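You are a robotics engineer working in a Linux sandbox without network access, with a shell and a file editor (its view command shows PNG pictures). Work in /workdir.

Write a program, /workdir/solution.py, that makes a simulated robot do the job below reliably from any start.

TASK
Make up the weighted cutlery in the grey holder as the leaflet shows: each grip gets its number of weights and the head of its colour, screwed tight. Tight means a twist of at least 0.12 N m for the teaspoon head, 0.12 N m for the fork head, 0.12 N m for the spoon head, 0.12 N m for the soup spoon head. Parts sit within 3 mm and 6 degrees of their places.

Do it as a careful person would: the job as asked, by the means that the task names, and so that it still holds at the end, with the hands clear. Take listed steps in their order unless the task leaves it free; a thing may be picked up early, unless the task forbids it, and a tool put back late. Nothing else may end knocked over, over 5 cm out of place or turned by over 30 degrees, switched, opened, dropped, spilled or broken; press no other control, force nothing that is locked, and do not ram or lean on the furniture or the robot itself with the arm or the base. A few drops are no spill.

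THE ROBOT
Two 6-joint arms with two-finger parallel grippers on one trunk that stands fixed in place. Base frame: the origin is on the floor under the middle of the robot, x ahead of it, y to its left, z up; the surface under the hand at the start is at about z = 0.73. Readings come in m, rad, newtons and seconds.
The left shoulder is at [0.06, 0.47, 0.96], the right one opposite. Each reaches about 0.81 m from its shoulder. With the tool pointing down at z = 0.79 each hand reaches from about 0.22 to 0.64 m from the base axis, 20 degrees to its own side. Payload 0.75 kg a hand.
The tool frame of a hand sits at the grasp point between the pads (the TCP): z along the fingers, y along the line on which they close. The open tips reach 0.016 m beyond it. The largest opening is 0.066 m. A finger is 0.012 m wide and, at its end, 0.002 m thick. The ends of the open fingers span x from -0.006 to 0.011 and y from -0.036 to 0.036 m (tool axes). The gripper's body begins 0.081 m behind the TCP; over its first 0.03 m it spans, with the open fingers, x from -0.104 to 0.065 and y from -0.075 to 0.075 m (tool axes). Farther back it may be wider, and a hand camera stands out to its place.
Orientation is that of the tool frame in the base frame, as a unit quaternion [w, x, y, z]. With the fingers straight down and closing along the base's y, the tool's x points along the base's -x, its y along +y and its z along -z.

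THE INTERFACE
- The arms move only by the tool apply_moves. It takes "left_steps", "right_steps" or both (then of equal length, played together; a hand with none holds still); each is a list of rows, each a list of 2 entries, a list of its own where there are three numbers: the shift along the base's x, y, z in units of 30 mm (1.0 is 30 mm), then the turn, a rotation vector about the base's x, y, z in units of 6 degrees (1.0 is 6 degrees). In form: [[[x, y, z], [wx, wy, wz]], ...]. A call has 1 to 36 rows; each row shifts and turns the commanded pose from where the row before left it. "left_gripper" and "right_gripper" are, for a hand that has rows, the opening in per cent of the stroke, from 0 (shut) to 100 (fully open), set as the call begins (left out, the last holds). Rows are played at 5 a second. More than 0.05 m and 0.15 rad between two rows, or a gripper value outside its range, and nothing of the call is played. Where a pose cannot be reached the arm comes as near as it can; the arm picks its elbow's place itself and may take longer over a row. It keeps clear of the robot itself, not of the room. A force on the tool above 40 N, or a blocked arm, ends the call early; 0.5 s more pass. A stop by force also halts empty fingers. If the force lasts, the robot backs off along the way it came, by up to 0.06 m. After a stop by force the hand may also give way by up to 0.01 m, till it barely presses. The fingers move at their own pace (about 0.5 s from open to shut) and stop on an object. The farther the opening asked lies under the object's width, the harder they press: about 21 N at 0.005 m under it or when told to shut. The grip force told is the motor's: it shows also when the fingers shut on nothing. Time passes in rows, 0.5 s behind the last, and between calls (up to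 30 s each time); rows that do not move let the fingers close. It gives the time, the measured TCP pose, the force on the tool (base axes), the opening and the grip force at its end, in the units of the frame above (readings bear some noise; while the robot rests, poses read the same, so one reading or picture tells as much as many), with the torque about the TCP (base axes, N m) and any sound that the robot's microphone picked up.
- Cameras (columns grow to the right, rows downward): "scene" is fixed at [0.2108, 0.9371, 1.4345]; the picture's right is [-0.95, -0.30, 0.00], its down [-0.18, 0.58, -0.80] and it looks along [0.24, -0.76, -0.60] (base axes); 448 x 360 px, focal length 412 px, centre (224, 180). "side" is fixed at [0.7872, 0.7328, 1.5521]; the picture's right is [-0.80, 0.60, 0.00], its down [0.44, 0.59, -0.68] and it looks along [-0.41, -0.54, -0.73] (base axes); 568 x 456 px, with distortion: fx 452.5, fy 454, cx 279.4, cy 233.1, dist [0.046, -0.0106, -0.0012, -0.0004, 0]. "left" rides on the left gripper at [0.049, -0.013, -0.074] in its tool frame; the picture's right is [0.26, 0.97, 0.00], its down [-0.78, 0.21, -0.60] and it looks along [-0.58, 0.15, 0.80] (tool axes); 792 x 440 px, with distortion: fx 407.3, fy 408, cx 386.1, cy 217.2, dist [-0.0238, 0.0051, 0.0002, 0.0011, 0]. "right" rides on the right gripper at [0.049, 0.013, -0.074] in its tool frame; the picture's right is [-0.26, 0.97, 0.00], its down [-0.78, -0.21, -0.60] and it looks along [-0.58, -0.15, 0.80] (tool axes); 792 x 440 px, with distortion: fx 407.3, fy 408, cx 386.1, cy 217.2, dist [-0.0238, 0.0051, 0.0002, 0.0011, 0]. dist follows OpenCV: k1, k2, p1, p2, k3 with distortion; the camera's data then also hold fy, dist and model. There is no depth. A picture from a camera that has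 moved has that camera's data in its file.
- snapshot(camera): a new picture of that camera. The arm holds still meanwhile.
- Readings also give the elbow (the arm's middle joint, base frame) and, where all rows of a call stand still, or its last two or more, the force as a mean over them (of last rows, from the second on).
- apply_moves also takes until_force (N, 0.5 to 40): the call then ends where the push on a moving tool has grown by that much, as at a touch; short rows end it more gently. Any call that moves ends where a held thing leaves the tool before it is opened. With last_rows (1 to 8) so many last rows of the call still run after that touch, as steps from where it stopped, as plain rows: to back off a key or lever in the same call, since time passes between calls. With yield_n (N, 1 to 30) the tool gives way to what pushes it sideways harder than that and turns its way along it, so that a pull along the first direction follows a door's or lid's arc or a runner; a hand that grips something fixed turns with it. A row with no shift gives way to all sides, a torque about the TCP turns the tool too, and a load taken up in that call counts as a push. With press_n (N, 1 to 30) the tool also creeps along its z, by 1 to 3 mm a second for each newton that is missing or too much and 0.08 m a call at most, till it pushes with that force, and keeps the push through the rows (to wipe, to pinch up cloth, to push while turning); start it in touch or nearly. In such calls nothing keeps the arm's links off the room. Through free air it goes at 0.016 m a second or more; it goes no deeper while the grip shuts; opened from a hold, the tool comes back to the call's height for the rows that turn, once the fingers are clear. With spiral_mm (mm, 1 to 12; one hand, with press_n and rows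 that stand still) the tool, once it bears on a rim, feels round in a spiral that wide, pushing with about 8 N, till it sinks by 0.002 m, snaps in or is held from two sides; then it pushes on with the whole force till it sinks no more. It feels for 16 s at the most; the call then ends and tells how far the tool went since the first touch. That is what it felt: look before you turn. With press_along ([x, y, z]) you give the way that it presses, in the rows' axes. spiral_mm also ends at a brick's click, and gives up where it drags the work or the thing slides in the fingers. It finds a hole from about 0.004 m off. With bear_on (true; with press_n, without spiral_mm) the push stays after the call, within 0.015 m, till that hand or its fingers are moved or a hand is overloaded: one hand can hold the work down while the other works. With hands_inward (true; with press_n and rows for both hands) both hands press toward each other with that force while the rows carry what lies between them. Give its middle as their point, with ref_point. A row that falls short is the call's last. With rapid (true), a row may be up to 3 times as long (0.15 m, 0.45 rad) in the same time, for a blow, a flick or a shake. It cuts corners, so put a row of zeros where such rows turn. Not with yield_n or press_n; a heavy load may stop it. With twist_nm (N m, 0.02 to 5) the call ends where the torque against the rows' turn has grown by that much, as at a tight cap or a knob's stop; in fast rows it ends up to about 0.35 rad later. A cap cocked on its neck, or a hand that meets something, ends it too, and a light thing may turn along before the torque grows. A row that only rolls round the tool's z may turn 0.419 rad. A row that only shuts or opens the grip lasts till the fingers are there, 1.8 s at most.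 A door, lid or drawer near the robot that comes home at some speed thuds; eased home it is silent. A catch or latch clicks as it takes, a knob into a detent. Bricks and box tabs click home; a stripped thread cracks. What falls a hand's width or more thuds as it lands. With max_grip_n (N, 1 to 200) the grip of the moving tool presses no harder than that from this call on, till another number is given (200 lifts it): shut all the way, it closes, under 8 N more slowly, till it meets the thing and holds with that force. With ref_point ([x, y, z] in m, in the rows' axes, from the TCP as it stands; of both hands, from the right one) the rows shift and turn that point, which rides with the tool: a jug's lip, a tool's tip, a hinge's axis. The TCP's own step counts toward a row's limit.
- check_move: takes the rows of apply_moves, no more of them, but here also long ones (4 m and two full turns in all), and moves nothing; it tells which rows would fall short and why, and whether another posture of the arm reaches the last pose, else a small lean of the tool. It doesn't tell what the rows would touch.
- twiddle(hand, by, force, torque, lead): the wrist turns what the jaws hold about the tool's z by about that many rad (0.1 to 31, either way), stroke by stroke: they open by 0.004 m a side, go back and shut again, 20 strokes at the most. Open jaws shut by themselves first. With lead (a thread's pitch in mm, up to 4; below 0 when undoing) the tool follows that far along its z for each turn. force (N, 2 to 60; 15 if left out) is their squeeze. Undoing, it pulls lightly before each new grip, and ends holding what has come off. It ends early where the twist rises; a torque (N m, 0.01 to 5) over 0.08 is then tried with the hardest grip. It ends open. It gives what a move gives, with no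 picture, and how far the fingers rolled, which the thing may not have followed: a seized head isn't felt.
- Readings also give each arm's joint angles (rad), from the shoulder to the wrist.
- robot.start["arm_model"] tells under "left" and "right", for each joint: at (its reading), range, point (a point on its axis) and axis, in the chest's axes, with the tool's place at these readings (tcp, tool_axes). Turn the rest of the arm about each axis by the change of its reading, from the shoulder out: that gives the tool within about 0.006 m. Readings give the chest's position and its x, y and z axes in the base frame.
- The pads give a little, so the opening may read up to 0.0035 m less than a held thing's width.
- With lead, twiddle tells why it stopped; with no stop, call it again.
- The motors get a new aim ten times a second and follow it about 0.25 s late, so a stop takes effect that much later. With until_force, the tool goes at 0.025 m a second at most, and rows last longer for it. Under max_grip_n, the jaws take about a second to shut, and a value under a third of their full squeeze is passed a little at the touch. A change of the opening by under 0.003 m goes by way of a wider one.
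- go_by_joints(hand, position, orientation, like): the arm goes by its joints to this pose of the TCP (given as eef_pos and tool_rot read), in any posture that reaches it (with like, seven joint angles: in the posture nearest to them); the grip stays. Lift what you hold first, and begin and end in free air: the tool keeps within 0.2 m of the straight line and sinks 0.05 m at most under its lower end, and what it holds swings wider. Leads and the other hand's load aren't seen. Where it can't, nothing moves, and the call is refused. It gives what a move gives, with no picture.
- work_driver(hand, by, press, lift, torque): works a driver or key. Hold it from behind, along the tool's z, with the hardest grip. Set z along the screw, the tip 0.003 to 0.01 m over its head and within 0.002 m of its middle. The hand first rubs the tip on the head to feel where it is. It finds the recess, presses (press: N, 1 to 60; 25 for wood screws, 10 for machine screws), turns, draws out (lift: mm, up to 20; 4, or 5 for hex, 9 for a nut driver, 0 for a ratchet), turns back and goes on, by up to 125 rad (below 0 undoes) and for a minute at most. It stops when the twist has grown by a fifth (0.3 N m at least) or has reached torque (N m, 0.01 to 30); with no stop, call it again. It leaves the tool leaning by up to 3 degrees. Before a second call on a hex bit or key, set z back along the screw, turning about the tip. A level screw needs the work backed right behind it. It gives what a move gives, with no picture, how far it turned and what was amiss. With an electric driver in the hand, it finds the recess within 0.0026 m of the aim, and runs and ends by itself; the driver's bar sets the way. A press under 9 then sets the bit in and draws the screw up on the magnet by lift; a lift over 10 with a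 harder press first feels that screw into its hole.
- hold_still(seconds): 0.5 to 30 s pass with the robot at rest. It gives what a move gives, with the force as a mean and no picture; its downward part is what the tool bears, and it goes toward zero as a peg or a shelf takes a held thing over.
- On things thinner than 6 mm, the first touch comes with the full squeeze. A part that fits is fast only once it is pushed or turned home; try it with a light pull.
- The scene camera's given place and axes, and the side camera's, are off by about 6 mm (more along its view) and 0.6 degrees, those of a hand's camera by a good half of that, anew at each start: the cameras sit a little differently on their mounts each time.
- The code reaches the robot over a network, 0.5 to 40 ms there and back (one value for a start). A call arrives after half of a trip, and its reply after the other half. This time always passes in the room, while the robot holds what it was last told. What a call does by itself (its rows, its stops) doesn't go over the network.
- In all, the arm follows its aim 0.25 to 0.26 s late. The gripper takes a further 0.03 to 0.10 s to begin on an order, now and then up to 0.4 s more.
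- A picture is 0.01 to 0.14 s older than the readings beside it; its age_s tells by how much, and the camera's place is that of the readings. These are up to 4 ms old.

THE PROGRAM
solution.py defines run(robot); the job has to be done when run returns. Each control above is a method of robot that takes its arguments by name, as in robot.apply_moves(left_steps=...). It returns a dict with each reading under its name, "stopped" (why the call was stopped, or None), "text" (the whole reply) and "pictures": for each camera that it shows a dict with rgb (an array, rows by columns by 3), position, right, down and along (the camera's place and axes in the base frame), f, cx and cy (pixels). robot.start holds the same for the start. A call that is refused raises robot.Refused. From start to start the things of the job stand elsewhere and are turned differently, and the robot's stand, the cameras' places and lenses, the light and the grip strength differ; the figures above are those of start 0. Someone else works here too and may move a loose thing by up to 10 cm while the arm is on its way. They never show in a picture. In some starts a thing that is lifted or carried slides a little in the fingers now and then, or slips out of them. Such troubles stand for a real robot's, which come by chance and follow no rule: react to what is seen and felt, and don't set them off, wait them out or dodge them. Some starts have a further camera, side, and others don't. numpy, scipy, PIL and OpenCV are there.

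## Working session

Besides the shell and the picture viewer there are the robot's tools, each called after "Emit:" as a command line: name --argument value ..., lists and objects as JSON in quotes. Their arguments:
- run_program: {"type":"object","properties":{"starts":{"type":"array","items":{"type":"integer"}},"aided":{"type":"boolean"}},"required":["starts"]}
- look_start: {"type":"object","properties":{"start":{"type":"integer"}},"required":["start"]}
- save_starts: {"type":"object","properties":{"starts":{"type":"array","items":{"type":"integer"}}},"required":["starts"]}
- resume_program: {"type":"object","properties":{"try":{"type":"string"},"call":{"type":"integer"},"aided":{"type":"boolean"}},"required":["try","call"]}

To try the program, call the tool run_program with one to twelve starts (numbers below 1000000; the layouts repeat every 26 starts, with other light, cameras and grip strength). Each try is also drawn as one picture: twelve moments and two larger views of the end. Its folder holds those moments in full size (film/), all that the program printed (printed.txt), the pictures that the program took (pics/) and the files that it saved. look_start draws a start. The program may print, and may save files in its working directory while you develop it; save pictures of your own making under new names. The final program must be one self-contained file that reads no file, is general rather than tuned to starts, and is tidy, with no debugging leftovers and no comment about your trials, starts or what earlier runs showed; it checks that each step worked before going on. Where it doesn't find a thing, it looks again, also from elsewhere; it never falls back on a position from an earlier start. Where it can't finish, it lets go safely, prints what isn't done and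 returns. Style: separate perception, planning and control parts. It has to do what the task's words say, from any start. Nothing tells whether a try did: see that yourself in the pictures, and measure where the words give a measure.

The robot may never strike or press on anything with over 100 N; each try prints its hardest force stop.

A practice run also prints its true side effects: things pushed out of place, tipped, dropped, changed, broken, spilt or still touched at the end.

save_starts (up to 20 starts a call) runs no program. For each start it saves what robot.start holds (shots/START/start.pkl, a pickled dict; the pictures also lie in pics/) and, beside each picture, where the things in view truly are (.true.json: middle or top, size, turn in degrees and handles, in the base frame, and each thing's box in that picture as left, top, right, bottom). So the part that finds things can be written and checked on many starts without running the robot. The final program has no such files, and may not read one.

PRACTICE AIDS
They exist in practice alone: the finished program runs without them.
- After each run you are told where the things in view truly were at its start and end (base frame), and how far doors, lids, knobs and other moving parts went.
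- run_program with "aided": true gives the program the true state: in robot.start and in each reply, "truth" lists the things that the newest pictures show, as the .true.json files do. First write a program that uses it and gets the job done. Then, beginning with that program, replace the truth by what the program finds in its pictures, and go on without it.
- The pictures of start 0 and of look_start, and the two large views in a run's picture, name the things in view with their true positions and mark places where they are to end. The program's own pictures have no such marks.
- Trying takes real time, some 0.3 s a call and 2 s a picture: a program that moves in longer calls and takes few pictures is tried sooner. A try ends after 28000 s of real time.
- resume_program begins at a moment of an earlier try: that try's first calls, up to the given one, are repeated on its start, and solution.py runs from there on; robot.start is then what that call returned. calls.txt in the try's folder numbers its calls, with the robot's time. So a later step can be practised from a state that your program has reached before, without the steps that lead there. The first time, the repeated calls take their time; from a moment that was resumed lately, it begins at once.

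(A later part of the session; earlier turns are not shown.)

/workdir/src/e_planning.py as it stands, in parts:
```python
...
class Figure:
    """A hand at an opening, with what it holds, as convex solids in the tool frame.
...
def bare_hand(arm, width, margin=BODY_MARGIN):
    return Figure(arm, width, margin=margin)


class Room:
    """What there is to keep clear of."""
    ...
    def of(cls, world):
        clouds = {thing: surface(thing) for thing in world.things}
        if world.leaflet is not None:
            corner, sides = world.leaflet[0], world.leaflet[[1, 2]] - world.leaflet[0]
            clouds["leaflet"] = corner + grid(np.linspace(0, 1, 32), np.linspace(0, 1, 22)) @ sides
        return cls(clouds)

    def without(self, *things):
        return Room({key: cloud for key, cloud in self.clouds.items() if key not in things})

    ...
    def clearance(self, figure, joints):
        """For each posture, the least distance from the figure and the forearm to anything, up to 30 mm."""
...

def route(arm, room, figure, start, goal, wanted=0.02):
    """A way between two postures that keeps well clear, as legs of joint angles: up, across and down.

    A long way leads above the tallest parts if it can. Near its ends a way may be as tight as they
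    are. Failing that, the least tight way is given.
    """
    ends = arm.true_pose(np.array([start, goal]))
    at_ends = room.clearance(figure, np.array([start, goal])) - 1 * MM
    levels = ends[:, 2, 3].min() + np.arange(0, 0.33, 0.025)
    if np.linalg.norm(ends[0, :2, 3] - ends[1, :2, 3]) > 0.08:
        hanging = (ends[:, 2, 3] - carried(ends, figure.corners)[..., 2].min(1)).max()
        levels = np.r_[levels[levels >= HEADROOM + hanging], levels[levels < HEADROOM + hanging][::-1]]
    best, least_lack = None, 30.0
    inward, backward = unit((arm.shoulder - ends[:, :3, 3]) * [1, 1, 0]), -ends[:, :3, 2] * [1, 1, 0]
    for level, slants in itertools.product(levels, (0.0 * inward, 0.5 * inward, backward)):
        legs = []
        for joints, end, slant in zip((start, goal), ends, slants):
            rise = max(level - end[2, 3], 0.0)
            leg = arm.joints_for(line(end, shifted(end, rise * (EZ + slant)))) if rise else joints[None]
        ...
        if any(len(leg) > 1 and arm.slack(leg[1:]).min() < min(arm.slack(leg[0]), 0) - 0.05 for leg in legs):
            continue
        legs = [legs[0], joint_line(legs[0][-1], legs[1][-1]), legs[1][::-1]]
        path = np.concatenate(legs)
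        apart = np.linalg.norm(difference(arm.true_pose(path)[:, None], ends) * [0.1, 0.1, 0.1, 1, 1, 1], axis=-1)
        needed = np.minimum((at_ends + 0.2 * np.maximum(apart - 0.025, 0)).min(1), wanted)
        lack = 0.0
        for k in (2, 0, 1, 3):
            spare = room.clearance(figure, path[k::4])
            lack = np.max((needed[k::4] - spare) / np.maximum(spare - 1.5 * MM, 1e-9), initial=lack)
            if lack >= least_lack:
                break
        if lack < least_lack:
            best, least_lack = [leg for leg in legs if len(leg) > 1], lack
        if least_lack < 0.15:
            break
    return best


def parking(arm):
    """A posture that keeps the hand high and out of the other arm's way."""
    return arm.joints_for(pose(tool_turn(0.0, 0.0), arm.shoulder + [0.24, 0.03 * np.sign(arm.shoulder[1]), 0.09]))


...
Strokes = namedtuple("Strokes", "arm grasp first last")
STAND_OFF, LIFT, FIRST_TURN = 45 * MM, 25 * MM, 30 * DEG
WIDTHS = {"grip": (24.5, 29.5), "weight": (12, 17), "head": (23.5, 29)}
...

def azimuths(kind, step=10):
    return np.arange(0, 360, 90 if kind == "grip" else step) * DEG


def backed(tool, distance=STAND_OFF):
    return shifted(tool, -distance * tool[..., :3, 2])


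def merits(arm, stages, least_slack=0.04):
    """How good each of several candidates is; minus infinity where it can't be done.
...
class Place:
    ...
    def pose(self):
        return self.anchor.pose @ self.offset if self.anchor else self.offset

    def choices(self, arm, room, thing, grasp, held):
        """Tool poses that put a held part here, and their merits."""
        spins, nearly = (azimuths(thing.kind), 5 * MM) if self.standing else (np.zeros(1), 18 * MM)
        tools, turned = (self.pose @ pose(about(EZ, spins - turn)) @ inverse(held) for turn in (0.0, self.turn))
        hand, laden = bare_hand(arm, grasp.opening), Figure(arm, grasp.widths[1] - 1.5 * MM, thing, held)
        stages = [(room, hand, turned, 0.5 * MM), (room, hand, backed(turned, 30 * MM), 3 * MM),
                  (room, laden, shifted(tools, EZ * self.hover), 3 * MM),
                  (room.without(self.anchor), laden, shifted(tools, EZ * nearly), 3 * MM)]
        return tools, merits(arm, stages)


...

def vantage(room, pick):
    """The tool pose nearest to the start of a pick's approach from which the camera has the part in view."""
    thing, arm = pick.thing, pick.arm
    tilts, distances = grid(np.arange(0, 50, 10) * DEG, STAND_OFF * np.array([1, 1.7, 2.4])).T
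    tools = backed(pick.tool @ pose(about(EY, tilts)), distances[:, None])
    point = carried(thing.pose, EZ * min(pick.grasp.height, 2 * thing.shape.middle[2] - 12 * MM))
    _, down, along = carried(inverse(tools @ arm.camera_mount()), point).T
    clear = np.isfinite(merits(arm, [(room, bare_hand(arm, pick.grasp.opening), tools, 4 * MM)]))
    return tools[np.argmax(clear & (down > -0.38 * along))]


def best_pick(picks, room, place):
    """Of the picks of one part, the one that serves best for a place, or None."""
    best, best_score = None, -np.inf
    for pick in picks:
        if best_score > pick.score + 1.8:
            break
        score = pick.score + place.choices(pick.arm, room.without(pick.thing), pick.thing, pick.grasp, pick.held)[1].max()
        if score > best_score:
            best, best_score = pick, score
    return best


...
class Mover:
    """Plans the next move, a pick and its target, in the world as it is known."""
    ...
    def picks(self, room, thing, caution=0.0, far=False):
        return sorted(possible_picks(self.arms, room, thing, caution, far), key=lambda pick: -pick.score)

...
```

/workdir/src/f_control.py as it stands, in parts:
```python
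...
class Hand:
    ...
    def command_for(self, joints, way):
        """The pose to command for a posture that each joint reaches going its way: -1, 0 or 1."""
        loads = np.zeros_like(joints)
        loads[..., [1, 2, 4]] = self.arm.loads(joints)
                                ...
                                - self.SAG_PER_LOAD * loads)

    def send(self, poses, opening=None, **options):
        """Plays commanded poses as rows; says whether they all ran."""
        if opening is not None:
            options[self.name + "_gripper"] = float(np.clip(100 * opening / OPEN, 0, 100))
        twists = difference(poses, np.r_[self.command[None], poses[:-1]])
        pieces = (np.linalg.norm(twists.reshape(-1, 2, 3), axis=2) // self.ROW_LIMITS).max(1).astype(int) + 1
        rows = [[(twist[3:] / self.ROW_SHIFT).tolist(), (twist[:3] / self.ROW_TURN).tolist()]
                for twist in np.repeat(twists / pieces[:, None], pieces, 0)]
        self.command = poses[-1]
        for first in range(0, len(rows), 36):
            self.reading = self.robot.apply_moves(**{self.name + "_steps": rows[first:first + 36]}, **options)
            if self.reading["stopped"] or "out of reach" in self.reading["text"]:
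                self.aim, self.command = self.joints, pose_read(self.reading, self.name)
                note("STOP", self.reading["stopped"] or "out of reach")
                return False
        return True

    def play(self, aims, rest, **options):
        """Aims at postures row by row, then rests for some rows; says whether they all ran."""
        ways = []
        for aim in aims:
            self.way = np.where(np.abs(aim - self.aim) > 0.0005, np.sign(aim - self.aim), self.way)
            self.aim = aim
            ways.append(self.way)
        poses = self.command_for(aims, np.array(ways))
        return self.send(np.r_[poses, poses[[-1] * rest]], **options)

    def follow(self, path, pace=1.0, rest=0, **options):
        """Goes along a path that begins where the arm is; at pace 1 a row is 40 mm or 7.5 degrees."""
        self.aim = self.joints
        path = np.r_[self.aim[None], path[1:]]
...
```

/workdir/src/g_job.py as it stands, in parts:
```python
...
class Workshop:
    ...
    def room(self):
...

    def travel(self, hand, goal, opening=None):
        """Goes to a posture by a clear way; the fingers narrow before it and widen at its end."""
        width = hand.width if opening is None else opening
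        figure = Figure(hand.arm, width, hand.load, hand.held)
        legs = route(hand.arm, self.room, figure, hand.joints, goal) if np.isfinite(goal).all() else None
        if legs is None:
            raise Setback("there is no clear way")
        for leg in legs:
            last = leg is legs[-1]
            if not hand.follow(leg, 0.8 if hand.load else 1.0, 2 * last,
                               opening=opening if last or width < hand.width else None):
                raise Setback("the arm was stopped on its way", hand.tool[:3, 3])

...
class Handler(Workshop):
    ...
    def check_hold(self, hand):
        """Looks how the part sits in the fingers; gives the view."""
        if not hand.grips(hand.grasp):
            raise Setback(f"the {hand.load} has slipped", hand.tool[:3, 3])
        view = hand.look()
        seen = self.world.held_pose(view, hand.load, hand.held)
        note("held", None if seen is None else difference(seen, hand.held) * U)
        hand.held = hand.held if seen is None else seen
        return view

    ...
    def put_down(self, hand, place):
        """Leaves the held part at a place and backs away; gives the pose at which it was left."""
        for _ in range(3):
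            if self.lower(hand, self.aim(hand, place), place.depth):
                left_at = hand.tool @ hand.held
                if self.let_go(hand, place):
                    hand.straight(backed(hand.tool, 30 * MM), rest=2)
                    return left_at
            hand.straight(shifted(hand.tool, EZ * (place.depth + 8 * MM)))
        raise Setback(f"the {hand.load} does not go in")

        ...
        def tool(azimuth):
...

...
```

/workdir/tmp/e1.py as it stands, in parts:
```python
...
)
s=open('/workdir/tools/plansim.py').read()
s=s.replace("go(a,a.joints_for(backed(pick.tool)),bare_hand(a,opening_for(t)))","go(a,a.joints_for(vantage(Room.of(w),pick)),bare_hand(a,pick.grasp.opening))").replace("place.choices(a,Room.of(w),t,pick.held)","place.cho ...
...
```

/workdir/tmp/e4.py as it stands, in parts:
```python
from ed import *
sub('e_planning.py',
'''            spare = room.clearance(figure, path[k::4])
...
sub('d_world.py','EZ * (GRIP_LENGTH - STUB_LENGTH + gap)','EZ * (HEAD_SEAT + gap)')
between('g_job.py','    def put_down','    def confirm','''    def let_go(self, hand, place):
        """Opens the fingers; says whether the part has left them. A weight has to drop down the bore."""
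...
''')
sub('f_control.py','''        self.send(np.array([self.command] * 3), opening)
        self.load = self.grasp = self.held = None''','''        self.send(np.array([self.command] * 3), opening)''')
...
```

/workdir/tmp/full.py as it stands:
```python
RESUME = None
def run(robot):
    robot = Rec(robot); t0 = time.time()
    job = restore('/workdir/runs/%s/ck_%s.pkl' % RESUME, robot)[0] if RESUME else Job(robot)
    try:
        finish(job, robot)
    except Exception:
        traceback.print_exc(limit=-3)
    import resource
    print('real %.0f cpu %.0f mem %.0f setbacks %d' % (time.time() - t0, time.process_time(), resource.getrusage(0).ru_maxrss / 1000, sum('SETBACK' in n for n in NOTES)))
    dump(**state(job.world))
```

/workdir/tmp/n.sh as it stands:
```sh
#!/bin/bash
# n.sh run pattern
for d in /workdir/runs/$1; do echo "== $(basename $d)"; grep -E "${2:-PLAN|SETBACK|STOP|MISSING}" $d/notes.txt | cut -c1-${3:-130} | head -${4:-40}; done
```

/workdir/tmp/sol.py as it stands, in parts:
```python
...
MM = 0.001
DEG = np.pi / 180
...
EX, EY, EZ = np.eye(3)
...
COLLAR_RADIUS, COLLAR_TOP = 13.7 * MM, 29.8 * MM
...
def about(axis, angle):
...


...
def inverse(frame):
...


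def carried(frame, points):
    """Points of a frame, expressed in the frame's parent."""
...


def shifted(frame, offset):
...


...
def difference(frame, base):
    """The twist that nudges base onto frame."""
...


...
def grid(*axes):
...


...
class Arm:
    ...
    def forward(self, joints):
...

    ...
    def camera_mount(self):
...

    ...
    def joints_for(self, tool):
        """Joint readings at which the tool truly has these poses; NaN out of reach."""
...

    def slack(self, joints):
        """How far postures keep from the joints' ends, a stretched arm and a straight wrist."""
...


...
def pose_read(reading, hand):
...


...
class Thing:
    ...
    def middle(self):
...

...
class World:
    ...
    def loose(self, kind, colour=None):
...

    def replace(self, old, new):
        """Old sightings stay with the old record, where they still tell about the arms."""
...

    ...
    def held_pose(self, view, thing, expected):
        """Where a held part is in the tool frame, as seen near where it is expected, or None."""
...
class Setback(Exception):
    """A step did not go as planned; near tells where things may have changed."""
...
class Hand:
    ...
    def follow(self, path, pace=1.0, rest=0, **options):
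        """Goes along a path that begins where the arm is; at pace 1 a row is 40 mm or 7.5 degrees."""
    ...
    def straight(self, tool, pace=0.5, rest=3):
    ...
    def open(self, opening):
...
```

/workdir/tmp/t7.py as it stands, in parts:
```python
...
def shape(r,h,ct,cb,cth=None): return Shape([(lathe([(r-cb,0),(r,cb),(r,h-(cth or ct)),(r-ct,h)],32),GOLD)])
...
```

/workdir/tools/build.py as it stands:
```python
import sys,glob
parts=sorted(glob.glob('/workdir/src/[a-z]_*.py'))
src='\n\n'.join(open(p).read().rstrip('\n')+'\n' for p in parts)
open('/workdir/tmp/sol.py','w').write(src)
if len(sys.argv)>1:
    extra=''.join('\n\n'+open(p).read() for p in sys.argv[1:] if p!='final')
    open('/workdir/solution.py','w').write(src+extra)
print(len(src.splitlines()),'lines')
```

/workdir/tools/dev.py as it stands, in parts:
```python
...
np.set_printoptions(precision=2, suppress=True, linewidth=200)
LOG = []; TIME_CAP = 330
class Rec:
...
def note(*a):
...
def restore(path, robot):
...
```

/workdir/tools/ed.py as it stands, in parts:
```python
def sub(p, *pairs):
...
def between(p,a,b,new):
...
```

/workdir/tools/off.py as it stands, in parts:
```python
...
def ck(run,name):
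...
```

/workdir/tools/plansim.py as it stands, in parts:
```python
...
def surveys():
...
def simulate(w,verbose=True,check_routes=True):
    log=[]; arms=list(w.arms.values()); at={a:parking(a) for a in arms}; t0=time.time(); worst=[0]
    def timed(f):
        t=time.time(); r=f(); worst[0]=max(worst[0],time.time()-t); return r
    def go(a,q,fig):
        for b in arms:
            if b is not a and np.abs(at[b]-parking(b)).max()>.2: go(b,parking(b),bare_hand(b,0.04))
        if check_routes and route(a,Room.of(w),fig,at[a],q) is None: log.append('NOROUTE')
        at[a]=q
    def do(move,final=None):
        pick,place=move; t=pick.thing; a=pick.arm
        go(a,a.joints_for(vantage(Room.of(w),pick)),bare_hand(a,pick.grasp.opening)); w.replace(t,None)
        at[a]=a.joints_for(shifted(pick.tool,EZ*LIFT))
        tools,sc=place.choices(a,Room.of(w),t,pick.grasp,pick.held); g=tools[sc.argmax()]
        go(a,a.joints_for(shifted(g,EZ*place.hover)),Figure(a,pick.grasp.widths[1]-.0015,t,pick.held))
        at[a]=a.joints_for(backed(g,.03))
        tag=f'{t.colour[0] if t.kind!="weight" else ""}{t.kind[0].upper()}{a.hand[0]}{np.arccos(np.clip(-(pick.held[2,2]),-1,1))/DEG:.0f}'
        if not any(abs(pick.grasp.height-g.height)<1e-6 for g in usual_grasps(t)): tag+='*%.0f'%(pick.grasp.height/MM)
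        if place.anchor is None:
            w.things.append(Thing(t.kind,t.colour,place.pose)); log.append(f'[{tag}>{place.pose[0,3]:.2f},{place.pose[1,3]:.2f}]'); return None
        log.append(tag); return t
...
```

View /workdir/tmp/v.png

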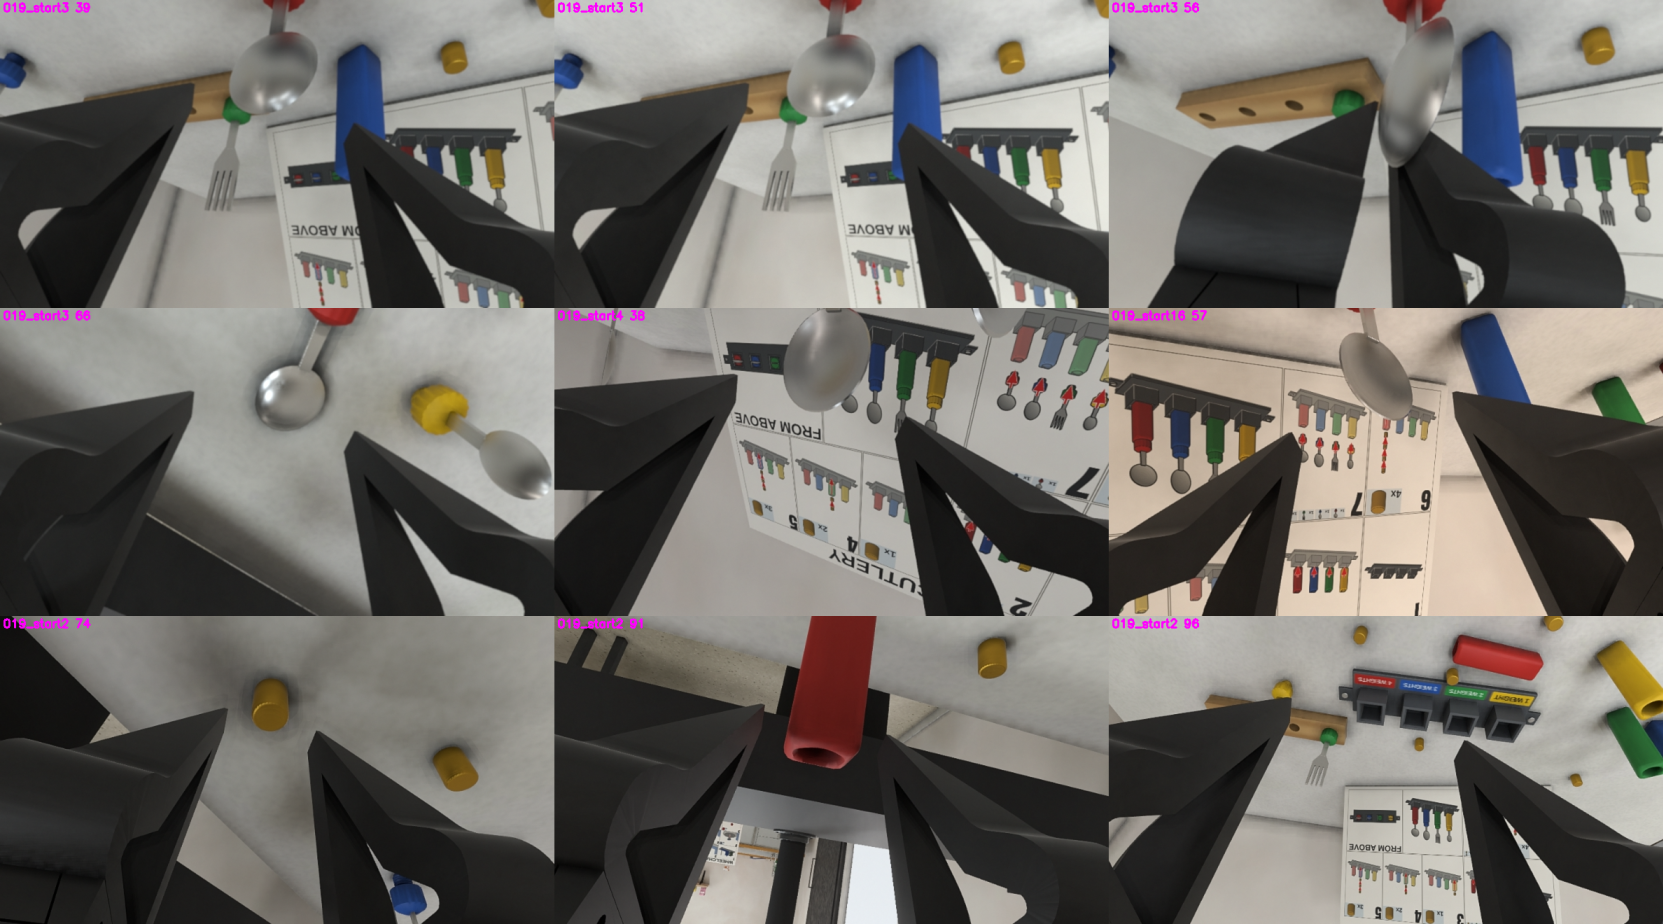

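```bash
cd /workdir; cat > tmp/e5.py <<'E'
from ed import *
between('e_planning.py','def vantage','def best_pick','''def vantage(room, pick):
    """A tool pose near the start of a pick's approach from which the camera has the part's coloured body in view."""
    thing, arm, grasp = pick.thing, pick.arm, pick.grasp
    height = grasp.height if holds_body(thing, grasp) else COLLAR_TOP - 8 * MM
    tilts, backs, drops = grid(np.arange(0, 50, 10) * DEG, STAND_OFF * np.arange(1, 4, 0.5), [0, 0.02, 0.04]).T
    aimed = shifted(pick.tool, (height - grasp.height) * thing.pose[:3, 2]) @ pose(about(EY, tilts))
    tools = aimed @ pose(place=np.outer(drops, EX) - np.outer(backs, EZ))
    _, down, along = carried(inverse(tools @ arm.camera_mount()), carried(thing.pose, EZ * height)).T
    clear = np.isfinite(merits(arm, [(room, bare_hand(arm, grasp.opening), tools, 4 * MM)]))
    return tools[np.argmin(backs + drops + 0.1 * tilts + (down < -0.38 * along) + 2 * ~clear)]


''')
sub('e_planning.py','def azimuths(kind','''def holds_body(thing, grasp):
    """Whether a grasp is on the coloured body, which the camera then sees, and not on a head's bowl."""
    return grasp.height < 2 * thing.shape.middle[2]


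def azimuths(kind''',
'def route(arm, room, figure, start, goal, wanted=0.02):','def route(arm, room, figures, start, goal, wanted=0.02):',
'''    A long way leads above the tallest parts if it can. Near its ends a way may be as tight as they
    are. Failing that, the least tight way is given.
    """
''','''    The first figure holds on the way up, the second after it. A long way leads above the tallest parts
    if it can. Near its ends a way may be as tight as they are. Failing that, the least tight way is given.
    """
    def spare_along(path, rising):
        return np.r_[room.clearance(figures[0], path[rising]), room.clearance(figures[1], path[~rising])]

''',
'at_ends = room.clearance(figure, np.array([start, goal])) - 1 * MM','at_ends = spare_along(np.array([start, goal]), np.array([True, False])) - 1 * MM',
'carried(ends, figure.corners)','carried(ends, figures[1].corners)',
'spare = room.clearance(figure, path[k::4])','spare = spare_along(path[k::4], np.arange(k, len(path), 4) < len(legs[0]))',
'best, least_lack = [leg for leg in legs if len(leg) > 1], lack','best, least_lack = legs, lack')
between('g_job.py','    def travel','    def park','''    def travel(self, hand, goal, opening=None):
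        """Goes to a posture by a clear way; the fingers take their new opening once the hand has risen."""
        figures = [Figure(hand.arm, width, hand.load, hand.held) for width in (hand.width, opening or hand.width)]
        legs = route(hand.arm, self.room, figures, hand.joints, goal) if np.isfinite(goal).all() else None
        if legs is None:
            raise Setback("there is no clear way")
        rests = (0, 0, 2) if len(legs[2]) > 1 else (0, 2, 0)
        for leg, rest, order in zip(legs, rests, (None, opening, None)):
            if len(leg) > 1 and not hand.follow(leg, 0.8 if hand.load else 1.0, rest, opening=order):
                raise Setback("the arm was stopped on its way", hand.tool[:3, 3])

''')
sub('g_job.py','seen = self.world.held_pose(view, hand.load, hand.held)','seen = self.world.held_pose(view, hand.load, hand.held) if holds_body(hand.load, hand.grasp) else None',
'hand.straight(backed(hand.tool, 30 * MM), rest=2)','hand.straight(backed(hand.tool, RETREAT), rest=2)')
sub('e_planning.py','backed(turned, 30 * MM)','backed(turned, RETREAT)','STAND_OFF, LIFT, FIRST_TURN = 45 * MM, 25 * MM, 30 * DEG','STAND_OFF, RETREAT, LIFT, FIRST_TURN = 45 * MM, 35 * MM, 25 * MM, 30 * DEG')
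s=open('/workdir/tools/plansim.py').read()
s=s.replace("route(a,Room.of(w),fig,at[a],q)","route(a,Room.of(w),(last.get(a,fig) if fig.solids.shape[0]==8 and last.get(a,fig).solids.shape[0]==8 else fig,fig),at[a],q)").replace("        at[a]=q\n","        at[a]=q; last[a]=fig\n").replace("log=[]; arms","log=[]; last={}; arms").replace("at[a]=a.joints_for(backed(g,.03))","at[a]=a.joints_for(backed(g,RETREAT)); last[a]=bare_hand(a,pick.grasp.opening)")
open('/workdir/tools/plansim.py','w').write(s)
E
./py tmp/e5.py; cat > tmp/t15.py <<'E'
from plansim import *
R=surveys()
for s,c in ((3,'red'),(4,'red'),(12,'red'),(16,'red'),(23,'red'),(5,'yellow')):
    w=ck(f'019_start{s}','survey')[0].world; t=w.loose('head',c)[0]; m=Mover(w); room=m.room.without(*[x for x in m.loose if x is not t and x.kind!='head']) if s in(5,4) else m.room
    p=m.picks(room,t,far=True)
    if not p: print(s,'none'); continue
    p=p[0]; v=vantage(room,p); c=carried(inverse(v@p.arm.camera_mount()),t.middle)
    print(s,p.arm.hand,p.grasp.lean/DEG,difference(v,p.tool)*U,c,c[1]/c[2],p.arm.slack(p.arm.joints_for(v)),room.clearance(bare_hand(p.arm,p.grasp.opening),p.arm.joints_for(v)[None])*1000)
E
./py tmp/t15.py
cat > tmp/x1.py <<'E'
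def run(robot):
    robot = Rec(robot); job = restore('/workdir/runs/019_start2/ck_survey.pkl', robot)[0]
    h = job.hands[job.arms[0]]; h.reading = robot.start; h.aim = h.joints; h.command = pose_read(h.reading, 'left')
    def show(tag): print(tag, h.reading['time'], difference(pose_read(h.reading, 'left'), h.arm.forward(h.aim)) * U, 'to command', difference(pose_read(h.reading, 'left'), h.command) * U)
    T = shifted(h.tool, EZ * 0.06)
    h.straight(T); show('up')
    h.straight(shifted(T, [-0.1, 0.05, 0.06])); show('in')
    h.straight(T); show('out')
    c = h.command
    h.reading = robot.go_by_joints(hand='left', position=c[:3, 3].tolist(), orientation=np.roll(Rotation.from_matrix(c[:3, :3]).as_quat(), 1).tolist()); show('gbj')
    print(h.reading['text'][-300:])
    h.straight(shifted(T, [-0.1, 0.05, 0.06])); show('in')
    h.straight(T); show('out')
    h.straight(shifted(T, [0, 0, 0.06])); show('up')
    h.straight(T); show('down')
E
python3 tools/build.py tools/dev.py tmp/x1.py
```

```text
3 left 38.0 [  0.     0.     0.   -18.47  20.75 -37.68] [ 0.   -0.04  0.14] -0.29361128603303344 0.16322133136765507 [7.82]
4 left 58.00000000000001 [  5.     8.66  -0.03 -98.45  56.85   3.24] [-0.01 -0.08  0.22] -0.3803145342233946 0.06382290682716577 [7.67]
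12 left 29.999999999999996 [  0.     0.     0.   -17.2   14.2  -34.35] [ 0.   -0.05  0.13] -0.36991858545707895 0.2723267552520817 [10.24]
16 right 38.0 [  0.     0.     0.   -20.63 -18.48 -37.75] [-0.   -0.04  0.14] -0.29177665554425397 0.20505633826311478 [14.5]
23 right 42.0 [  0.     0.     0.   -22.33 -20.18 -39.77] [ 0.   -0.05  0.13] -0.34294730131598156 0.1505721773793711 [5.36]
5 left 50.0 [  5.88   8.09  -0.14 -23.6   16.69 -26.75] [ 0.   -0.04  0.13] -0.31946768220133187 0.14002494222376094 [16.74]
2252 lines
```

Emit:
resume_program --try "019_start2" --call 93 --aided true

```text
start 2: the program ran to its end; ended at 236 s after 8 calls; force stops 0; side effects: none; picture: runs/020_start2/film.png
truly, at the start (base frame, m): cutlery grip middle [0.406, 0.216, 0.784], turned -126.0 degrees; grip weight middle [0.42, -0.095, 0.74], turned 137.0 degrees; cutlery grip middle [0.494, 0.286, 0.784], turned 40.0 degrees; grip weight middle [0.601, 0.011, 0.74], turned -40.0 degrees; grip weight middle [0.58, -0.072, 0.74], turned 71.0 degrees; cutlery grip middle [0.504, 0.35, 0.784], turned 10.0 degrees; grip weight middle [0.639, 0.309, 0.74], turned -49.0 degrees; grip weight middle [0.743, -0.413, 0.74], turned -120.0 degrees; grip weight middle [0.375, 0.124, 0.74], turned -160.0 degrees; cutlery grip middle [0.601, 0.065, 0.784], turned 109.0 degrees; grip weight middle [0.339, -0.124, 0.74], turned 68.0 degrees; grip weight middle [0.563, 0.12, 0.74], turned 11.0 degrees; grip weight middle [0.368, -0.24, 0.74], turned -124.0 degrees; grip weight middle [0.437, 0.046, 0.74], turned -29.0 degrees; teaspoon head middle [0.517, -0.211, 0.781], turned -88.0 degrees; fork head middle [0.591, -0.143, 0.799], turned -93.0 degrees
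truly, at the end (base frame, m): cutlery grip middle [0.406, 0.216, 0.784], turned -126.0 degrees; grip weight middle [0.42, -0.095, 0.74], turned 137.0 degrees; cutlery grip middle [0.494, 0.286, 0.784], turned 40.0 degrees; grip weight middle [0.601, 0.011, 0.74], turned -40.0 degrees; grip weight middle [0.344, -0.003, 0.74], turned 162.0 degrees; cutlery grip middle [0.504, 0.35, 0.784], turned 10.0 degrees; grip weight middle [0.639, 0.309, 0.74], turned -49.0 degrees; grip weight middle [0.743, -0.413, 0.74], turned -120.0 degrees; grip weight middle [0.375, 0.124, 0.74], turned -160.0 degrees; cutlery grip middle [0.438, 0.023, 0.744], turned -159.0 degrees; grip weight middle [0.339, -0.124, 0.74], turned 68.0 degrees; grip weight middle [0.266, -0.047, 0.74], turned -109.0 degrees; grip weight middle [0.368, -0.24, 0.74], turned -124.0 degrees; grip weight middle [0.37, 0.012, 0.738], turned -173.0 degrees; teaspoon head middle [0.517, -0.211, 0.781], turned -88.0 degrees; fork head middle [0.591, -0.143, 0.799], turned -93.0 degrees
up 218.6 [-1.11 -1.13 -0.62  3.09 -4.57 18.28] to command [  1.01   1.36  -0.93  -1.23  -3.97 -15.  ]
in 221.6 [-1.1  -0.86 -0.4  -0.68 -5.34 16.05] to command [ 0.36  0.69 -0.38  0.3  -4.82 -2.15]
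out 224.5 [-0.92 -0.68 -0.6   0.79 -3.67 14.58] to command [ 0.03  0.21 -0.61 -2.52 -2.52  3.39]
gbj 225.3 [-0.48 -0.41 -0.36  1.79 -1.97  5.18] to command [ 0.47  0.49 -0.37 -1.52 -0.82 -6.01]
 -0.4]
right_torque: [0.01, -0.02, -0.03]
right_grip_width: 0.0337
right_grip_force: 0.1
right_joint angles: [-0.08, -0.393, 0.0, 2.018, -0.098, 1.553, -0.106]
right_elbow: [0.0005, -0.4664, 1.2581]
chest position: [0.0, 0.0001, 0.9599]
chest axes: [[1.0, 0.0, 0.0], [0.0, 1.0, 0.0], [0.0, 0.0, 1.0]]
in 228.3 [ 0.01  0.08 -0.22 -1.18  1.56 -0.15] to command [  1.45   1.63  -0.19  -0.2    2.08 -18.35]
out 231.2 [ 0.05 -0.05 -0.22 -0.21  1.13  0.38] to command [  1.     0.85  -0.22  -3.52   2.28 -10.81]
up 233.4 [ 0.28 -0.18 -0.08  1.27  2.09 -0.75] to command [  1.05   0.83  -0.42  -1.54   1.28 -11.7 ]
down 235.6 [ 0.3  -0.09 -0.18 -0.11  0.03 -1.42] to command [ 0.83  0.35  0.13  0.75  2.51 -7.04]
```

```bash
cd /workdir; cat > tmp/e6.py <<'E'
from ed import *
sub('f_control.py','''                self.aim, self.command = self.joints, pose_read(self.reading, self.name)
                note("STOP", self.reading["stopped"] or "out of reach")
                return False
        return True
''','''                note("STOP", self.reading["stopped"] or "out of reach")
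                self.take_over()
                return False
        return True

    def take_over(self):
        """After a stop the robot's commanded pose is unknown: sets it anew, to hold the arm where it is."""
        self.aim, self.way = self.joints, np.zeros(6)
        self.command = self.command_for(self.aim, self.way)
        try:
            self.reading = self.robot.go_by_joints(
                hand=self.name, position=self.command[:3, 3].tolist(), like=self.reading[self.name + "_joint angles"],
                orientation=np.roll(Rotation.from_matrix(self.command[:3, :3]).as_quat(), 1).tolist())
        except self.robot.Refused as e:
            note("REFUSED", e)
            self.command = pose_read(self.reading, self.name)
''')
E
./py tmp/e6.py; sed -i 's/TIME_CAP = 330/TIME_CAP = 260/' tools/dev.py; sed -i 's/traceback.print_exc(limit=-3)/print(traceback.format_exc(limit=-3) if "time cap" not in str(e) else "CAP")/; s/except Exception:/except Exception as e:/' tmp/full.py; python3 tools/build.py tools/dev.py tmp/full.py; python3 tools/undef.py; tmp/n.sh 019_start5 "" 130 14; tmp/n.sh 019_start11 . 130 22;  tmp/n.sh 019_start20 "PLAN|pick|held" 130 12; tmp/n.sh 019_start12 . 130 12
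```

```text
2264 lines
unused copy
unused wrapped
unused aligning
unused os
== 019_start5
[35] PLAN brass weight [0.58 0.03] left lean 38 [ 0.35 -0.02]
[54] PLAN brass weight [ 0.59 -0.02] right lean 36 [ 0.27 -0.06]
[74] PLAN blue grip [0.6  0.08] left lean 38 [ 0.35 -0.12]
[94] PLAN yellow head [0.66 0.05] left lean 50 [0.35 0.16]
[98] SETBACK the yellow head is not where it was [0.66 0.05 0.75]
[105] PLAN yellow head [0.66 0.05] left lean 50 [0.35 0.16]
[108] SETBACK the yellow head is not where it was [0.66 0.05 0.75]
[115] PLAN yellow head [0.66 0.05] left lean 50 [0.35 0.16]
[118] SETBACK the yellow head is not where it was [0.66 0.05 0.75]
[125] PLAN yellow head [0.66 0.05] left lean 50 [0.35 0.16]
[128] SETBACK the yellow head is not where it was [0.66 0.05 0.75]
[135] PLAN yellow head [0.66 0.05] left lean 50 [0.35 0.16]
[138] SETBACK the yellow head is not where it was [0.66 0.05 0.75]
[145] PLAN yellow head [0.66 0.05] left lean 50 [0.35 0.16]
== 019_start11
[35] CHECKPOINT survey
[35] PLAN brass weight [ 0.53 -0.07] right lean 20 [0.27 0.04]
[40] arrive [-0.51  0.34  0.05  0.98 -1.33 -0.88]
[43] pick brass weight [-0.31  1.14 -0.41 -1.14 -0.68 -3.11] width 0.0148
[45] held [ 0.   -0.4  -0.11 -0.03  0.14 -0.76]
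[49] held [ 0.77  0.7  -0.28 -0.31 -0.17  1.15]
[50] arrive [-0.28 -0.33  0.38 -0.83 -2.98  4.28]
[52] in 1.886 0.7595 [1.46 2.23 0.76] [ 0.74 -0.42 -0.5 ] [-2.0, -2.4, 1.2]
[53] open []
[55] confirm brass weight True [ 0.02  0.01 -0.   -0.39  0.22 -0.05]
[55] PLAN red head [ 0.6  -0.22] right lean 34 [0.33 0.12]
[61] arrive [ 0.08  0.35 -0.08  0.84  1.04 -0.44]
[64] pick red head [ 0.2   0.75 -0.84 -1.45 -0.19 -1.8 ] width 0.0264
[66] held [-0.15  0.73 -0.36 -0.88 -0.73 -0.1 ]
[70] held [ 0.22  3.65  0.41 -0.88  0.23 -0.68]
[71] arrive [-0.46 -0.08  0.07 -2.   -2.74  2.44]
[73] in 0.6703 0.6041 [ 0.14 -0.35  0.6 ] [ 0.46 -0.12 -1.15] [0.7, 0.6, 0.9]
[74] open []
[76] confirm red head True [-0.37 -0.29  0.92  0.73 -0.93  0.28]
[76] PLAN yellow grip [ 0.58 -0.02] left lean 45 direct
[82] arrive [ 0.35  0.32  0.33 -2.    0.51 -1.27]
[85] pick yellow grip [ 0.48 -0.95 -0.21  2.27 -0.14 -0.36] width 0.0271
== 019_start20
[35] PLAN brass weight [0.58 0.08] left lean 20 [ 0.29 -0.08]
[42] pick brass weight [ 0.08  0.6   0.44 -0.29  1.34  0.33] width 0.0143
[44] held [-0.07 -0.07  0.01  0.38 -0.07 -0.88]
[48] held [-0.11 -0.1   0.08 -0.1   0.03  0.05]
[54] PLAN brass weight [0.63 0.08] left lean 36 [0.35 0.1 ]
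[63] pick brass weight [-0.02  0.23  0.33 -0.8  -0.43 -2.26] width 0.0144
[65] held [ 0.61  2.7  -0.45  0.71  0.01 -0.71]
[69] held [ 0.06  0.43 -0.05  0.3  -0.11 -0.44]
[75] PLAN brass weight [ 0.58 -0.01] left lean 42 [0.27 0.08]
[83] pick brass weight [ 0.08 -0.24  0.16 -0.11 -0.02  0.48] width 0.0146
[85] held [ 0.36  2.72 -0.22  0.77 -0.25 -1.28]
[89] held [ 0.11 -1.55 -0.16  0.06 -0.12 -0.48]
== 019_start12
[35] CHECKPOINT survey
[35] PLAN brass weight [0.58 0.06] left lean 48 [0.29 0.06]
[38] SETBACK the brass weight is not where it was [0.58 0.06 0.74]
[45] PLAN red head [0.51 0.06] left lean 30 [0.29 0.06]
[48] SETBACK the red head is not where it was [0.51 0.06 0.75]
[55] PLAN red head [0.51 0.06] left lean 30 [0.29 0.06]
[57] SETBACK the red head is not where it was [0.51 0.06 0.75]
[64] PLAN red head [0.51 0.06] left lean 30 [0.29 0.06]
[67] SETBACK the red head is not where it was [0.51 0.06 0.75]
[74] PLAN red head [0.51 0.06] left lean 30 [0.29 0.06]
[77] SETBACK the red head is not where it was [0.51 0.06 0.75]
[84] PLAN red head [0.51 0.06] left lean 30 [0.29 0.06]
```

```bash
cd /workdir; sed -i 's/TIME_CAP = 260/TIME_CAP = 1700/' tools/dev.py; python3 tools/build.py tools/dev.py tmp/full.py
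```

```text
2264 lines
```

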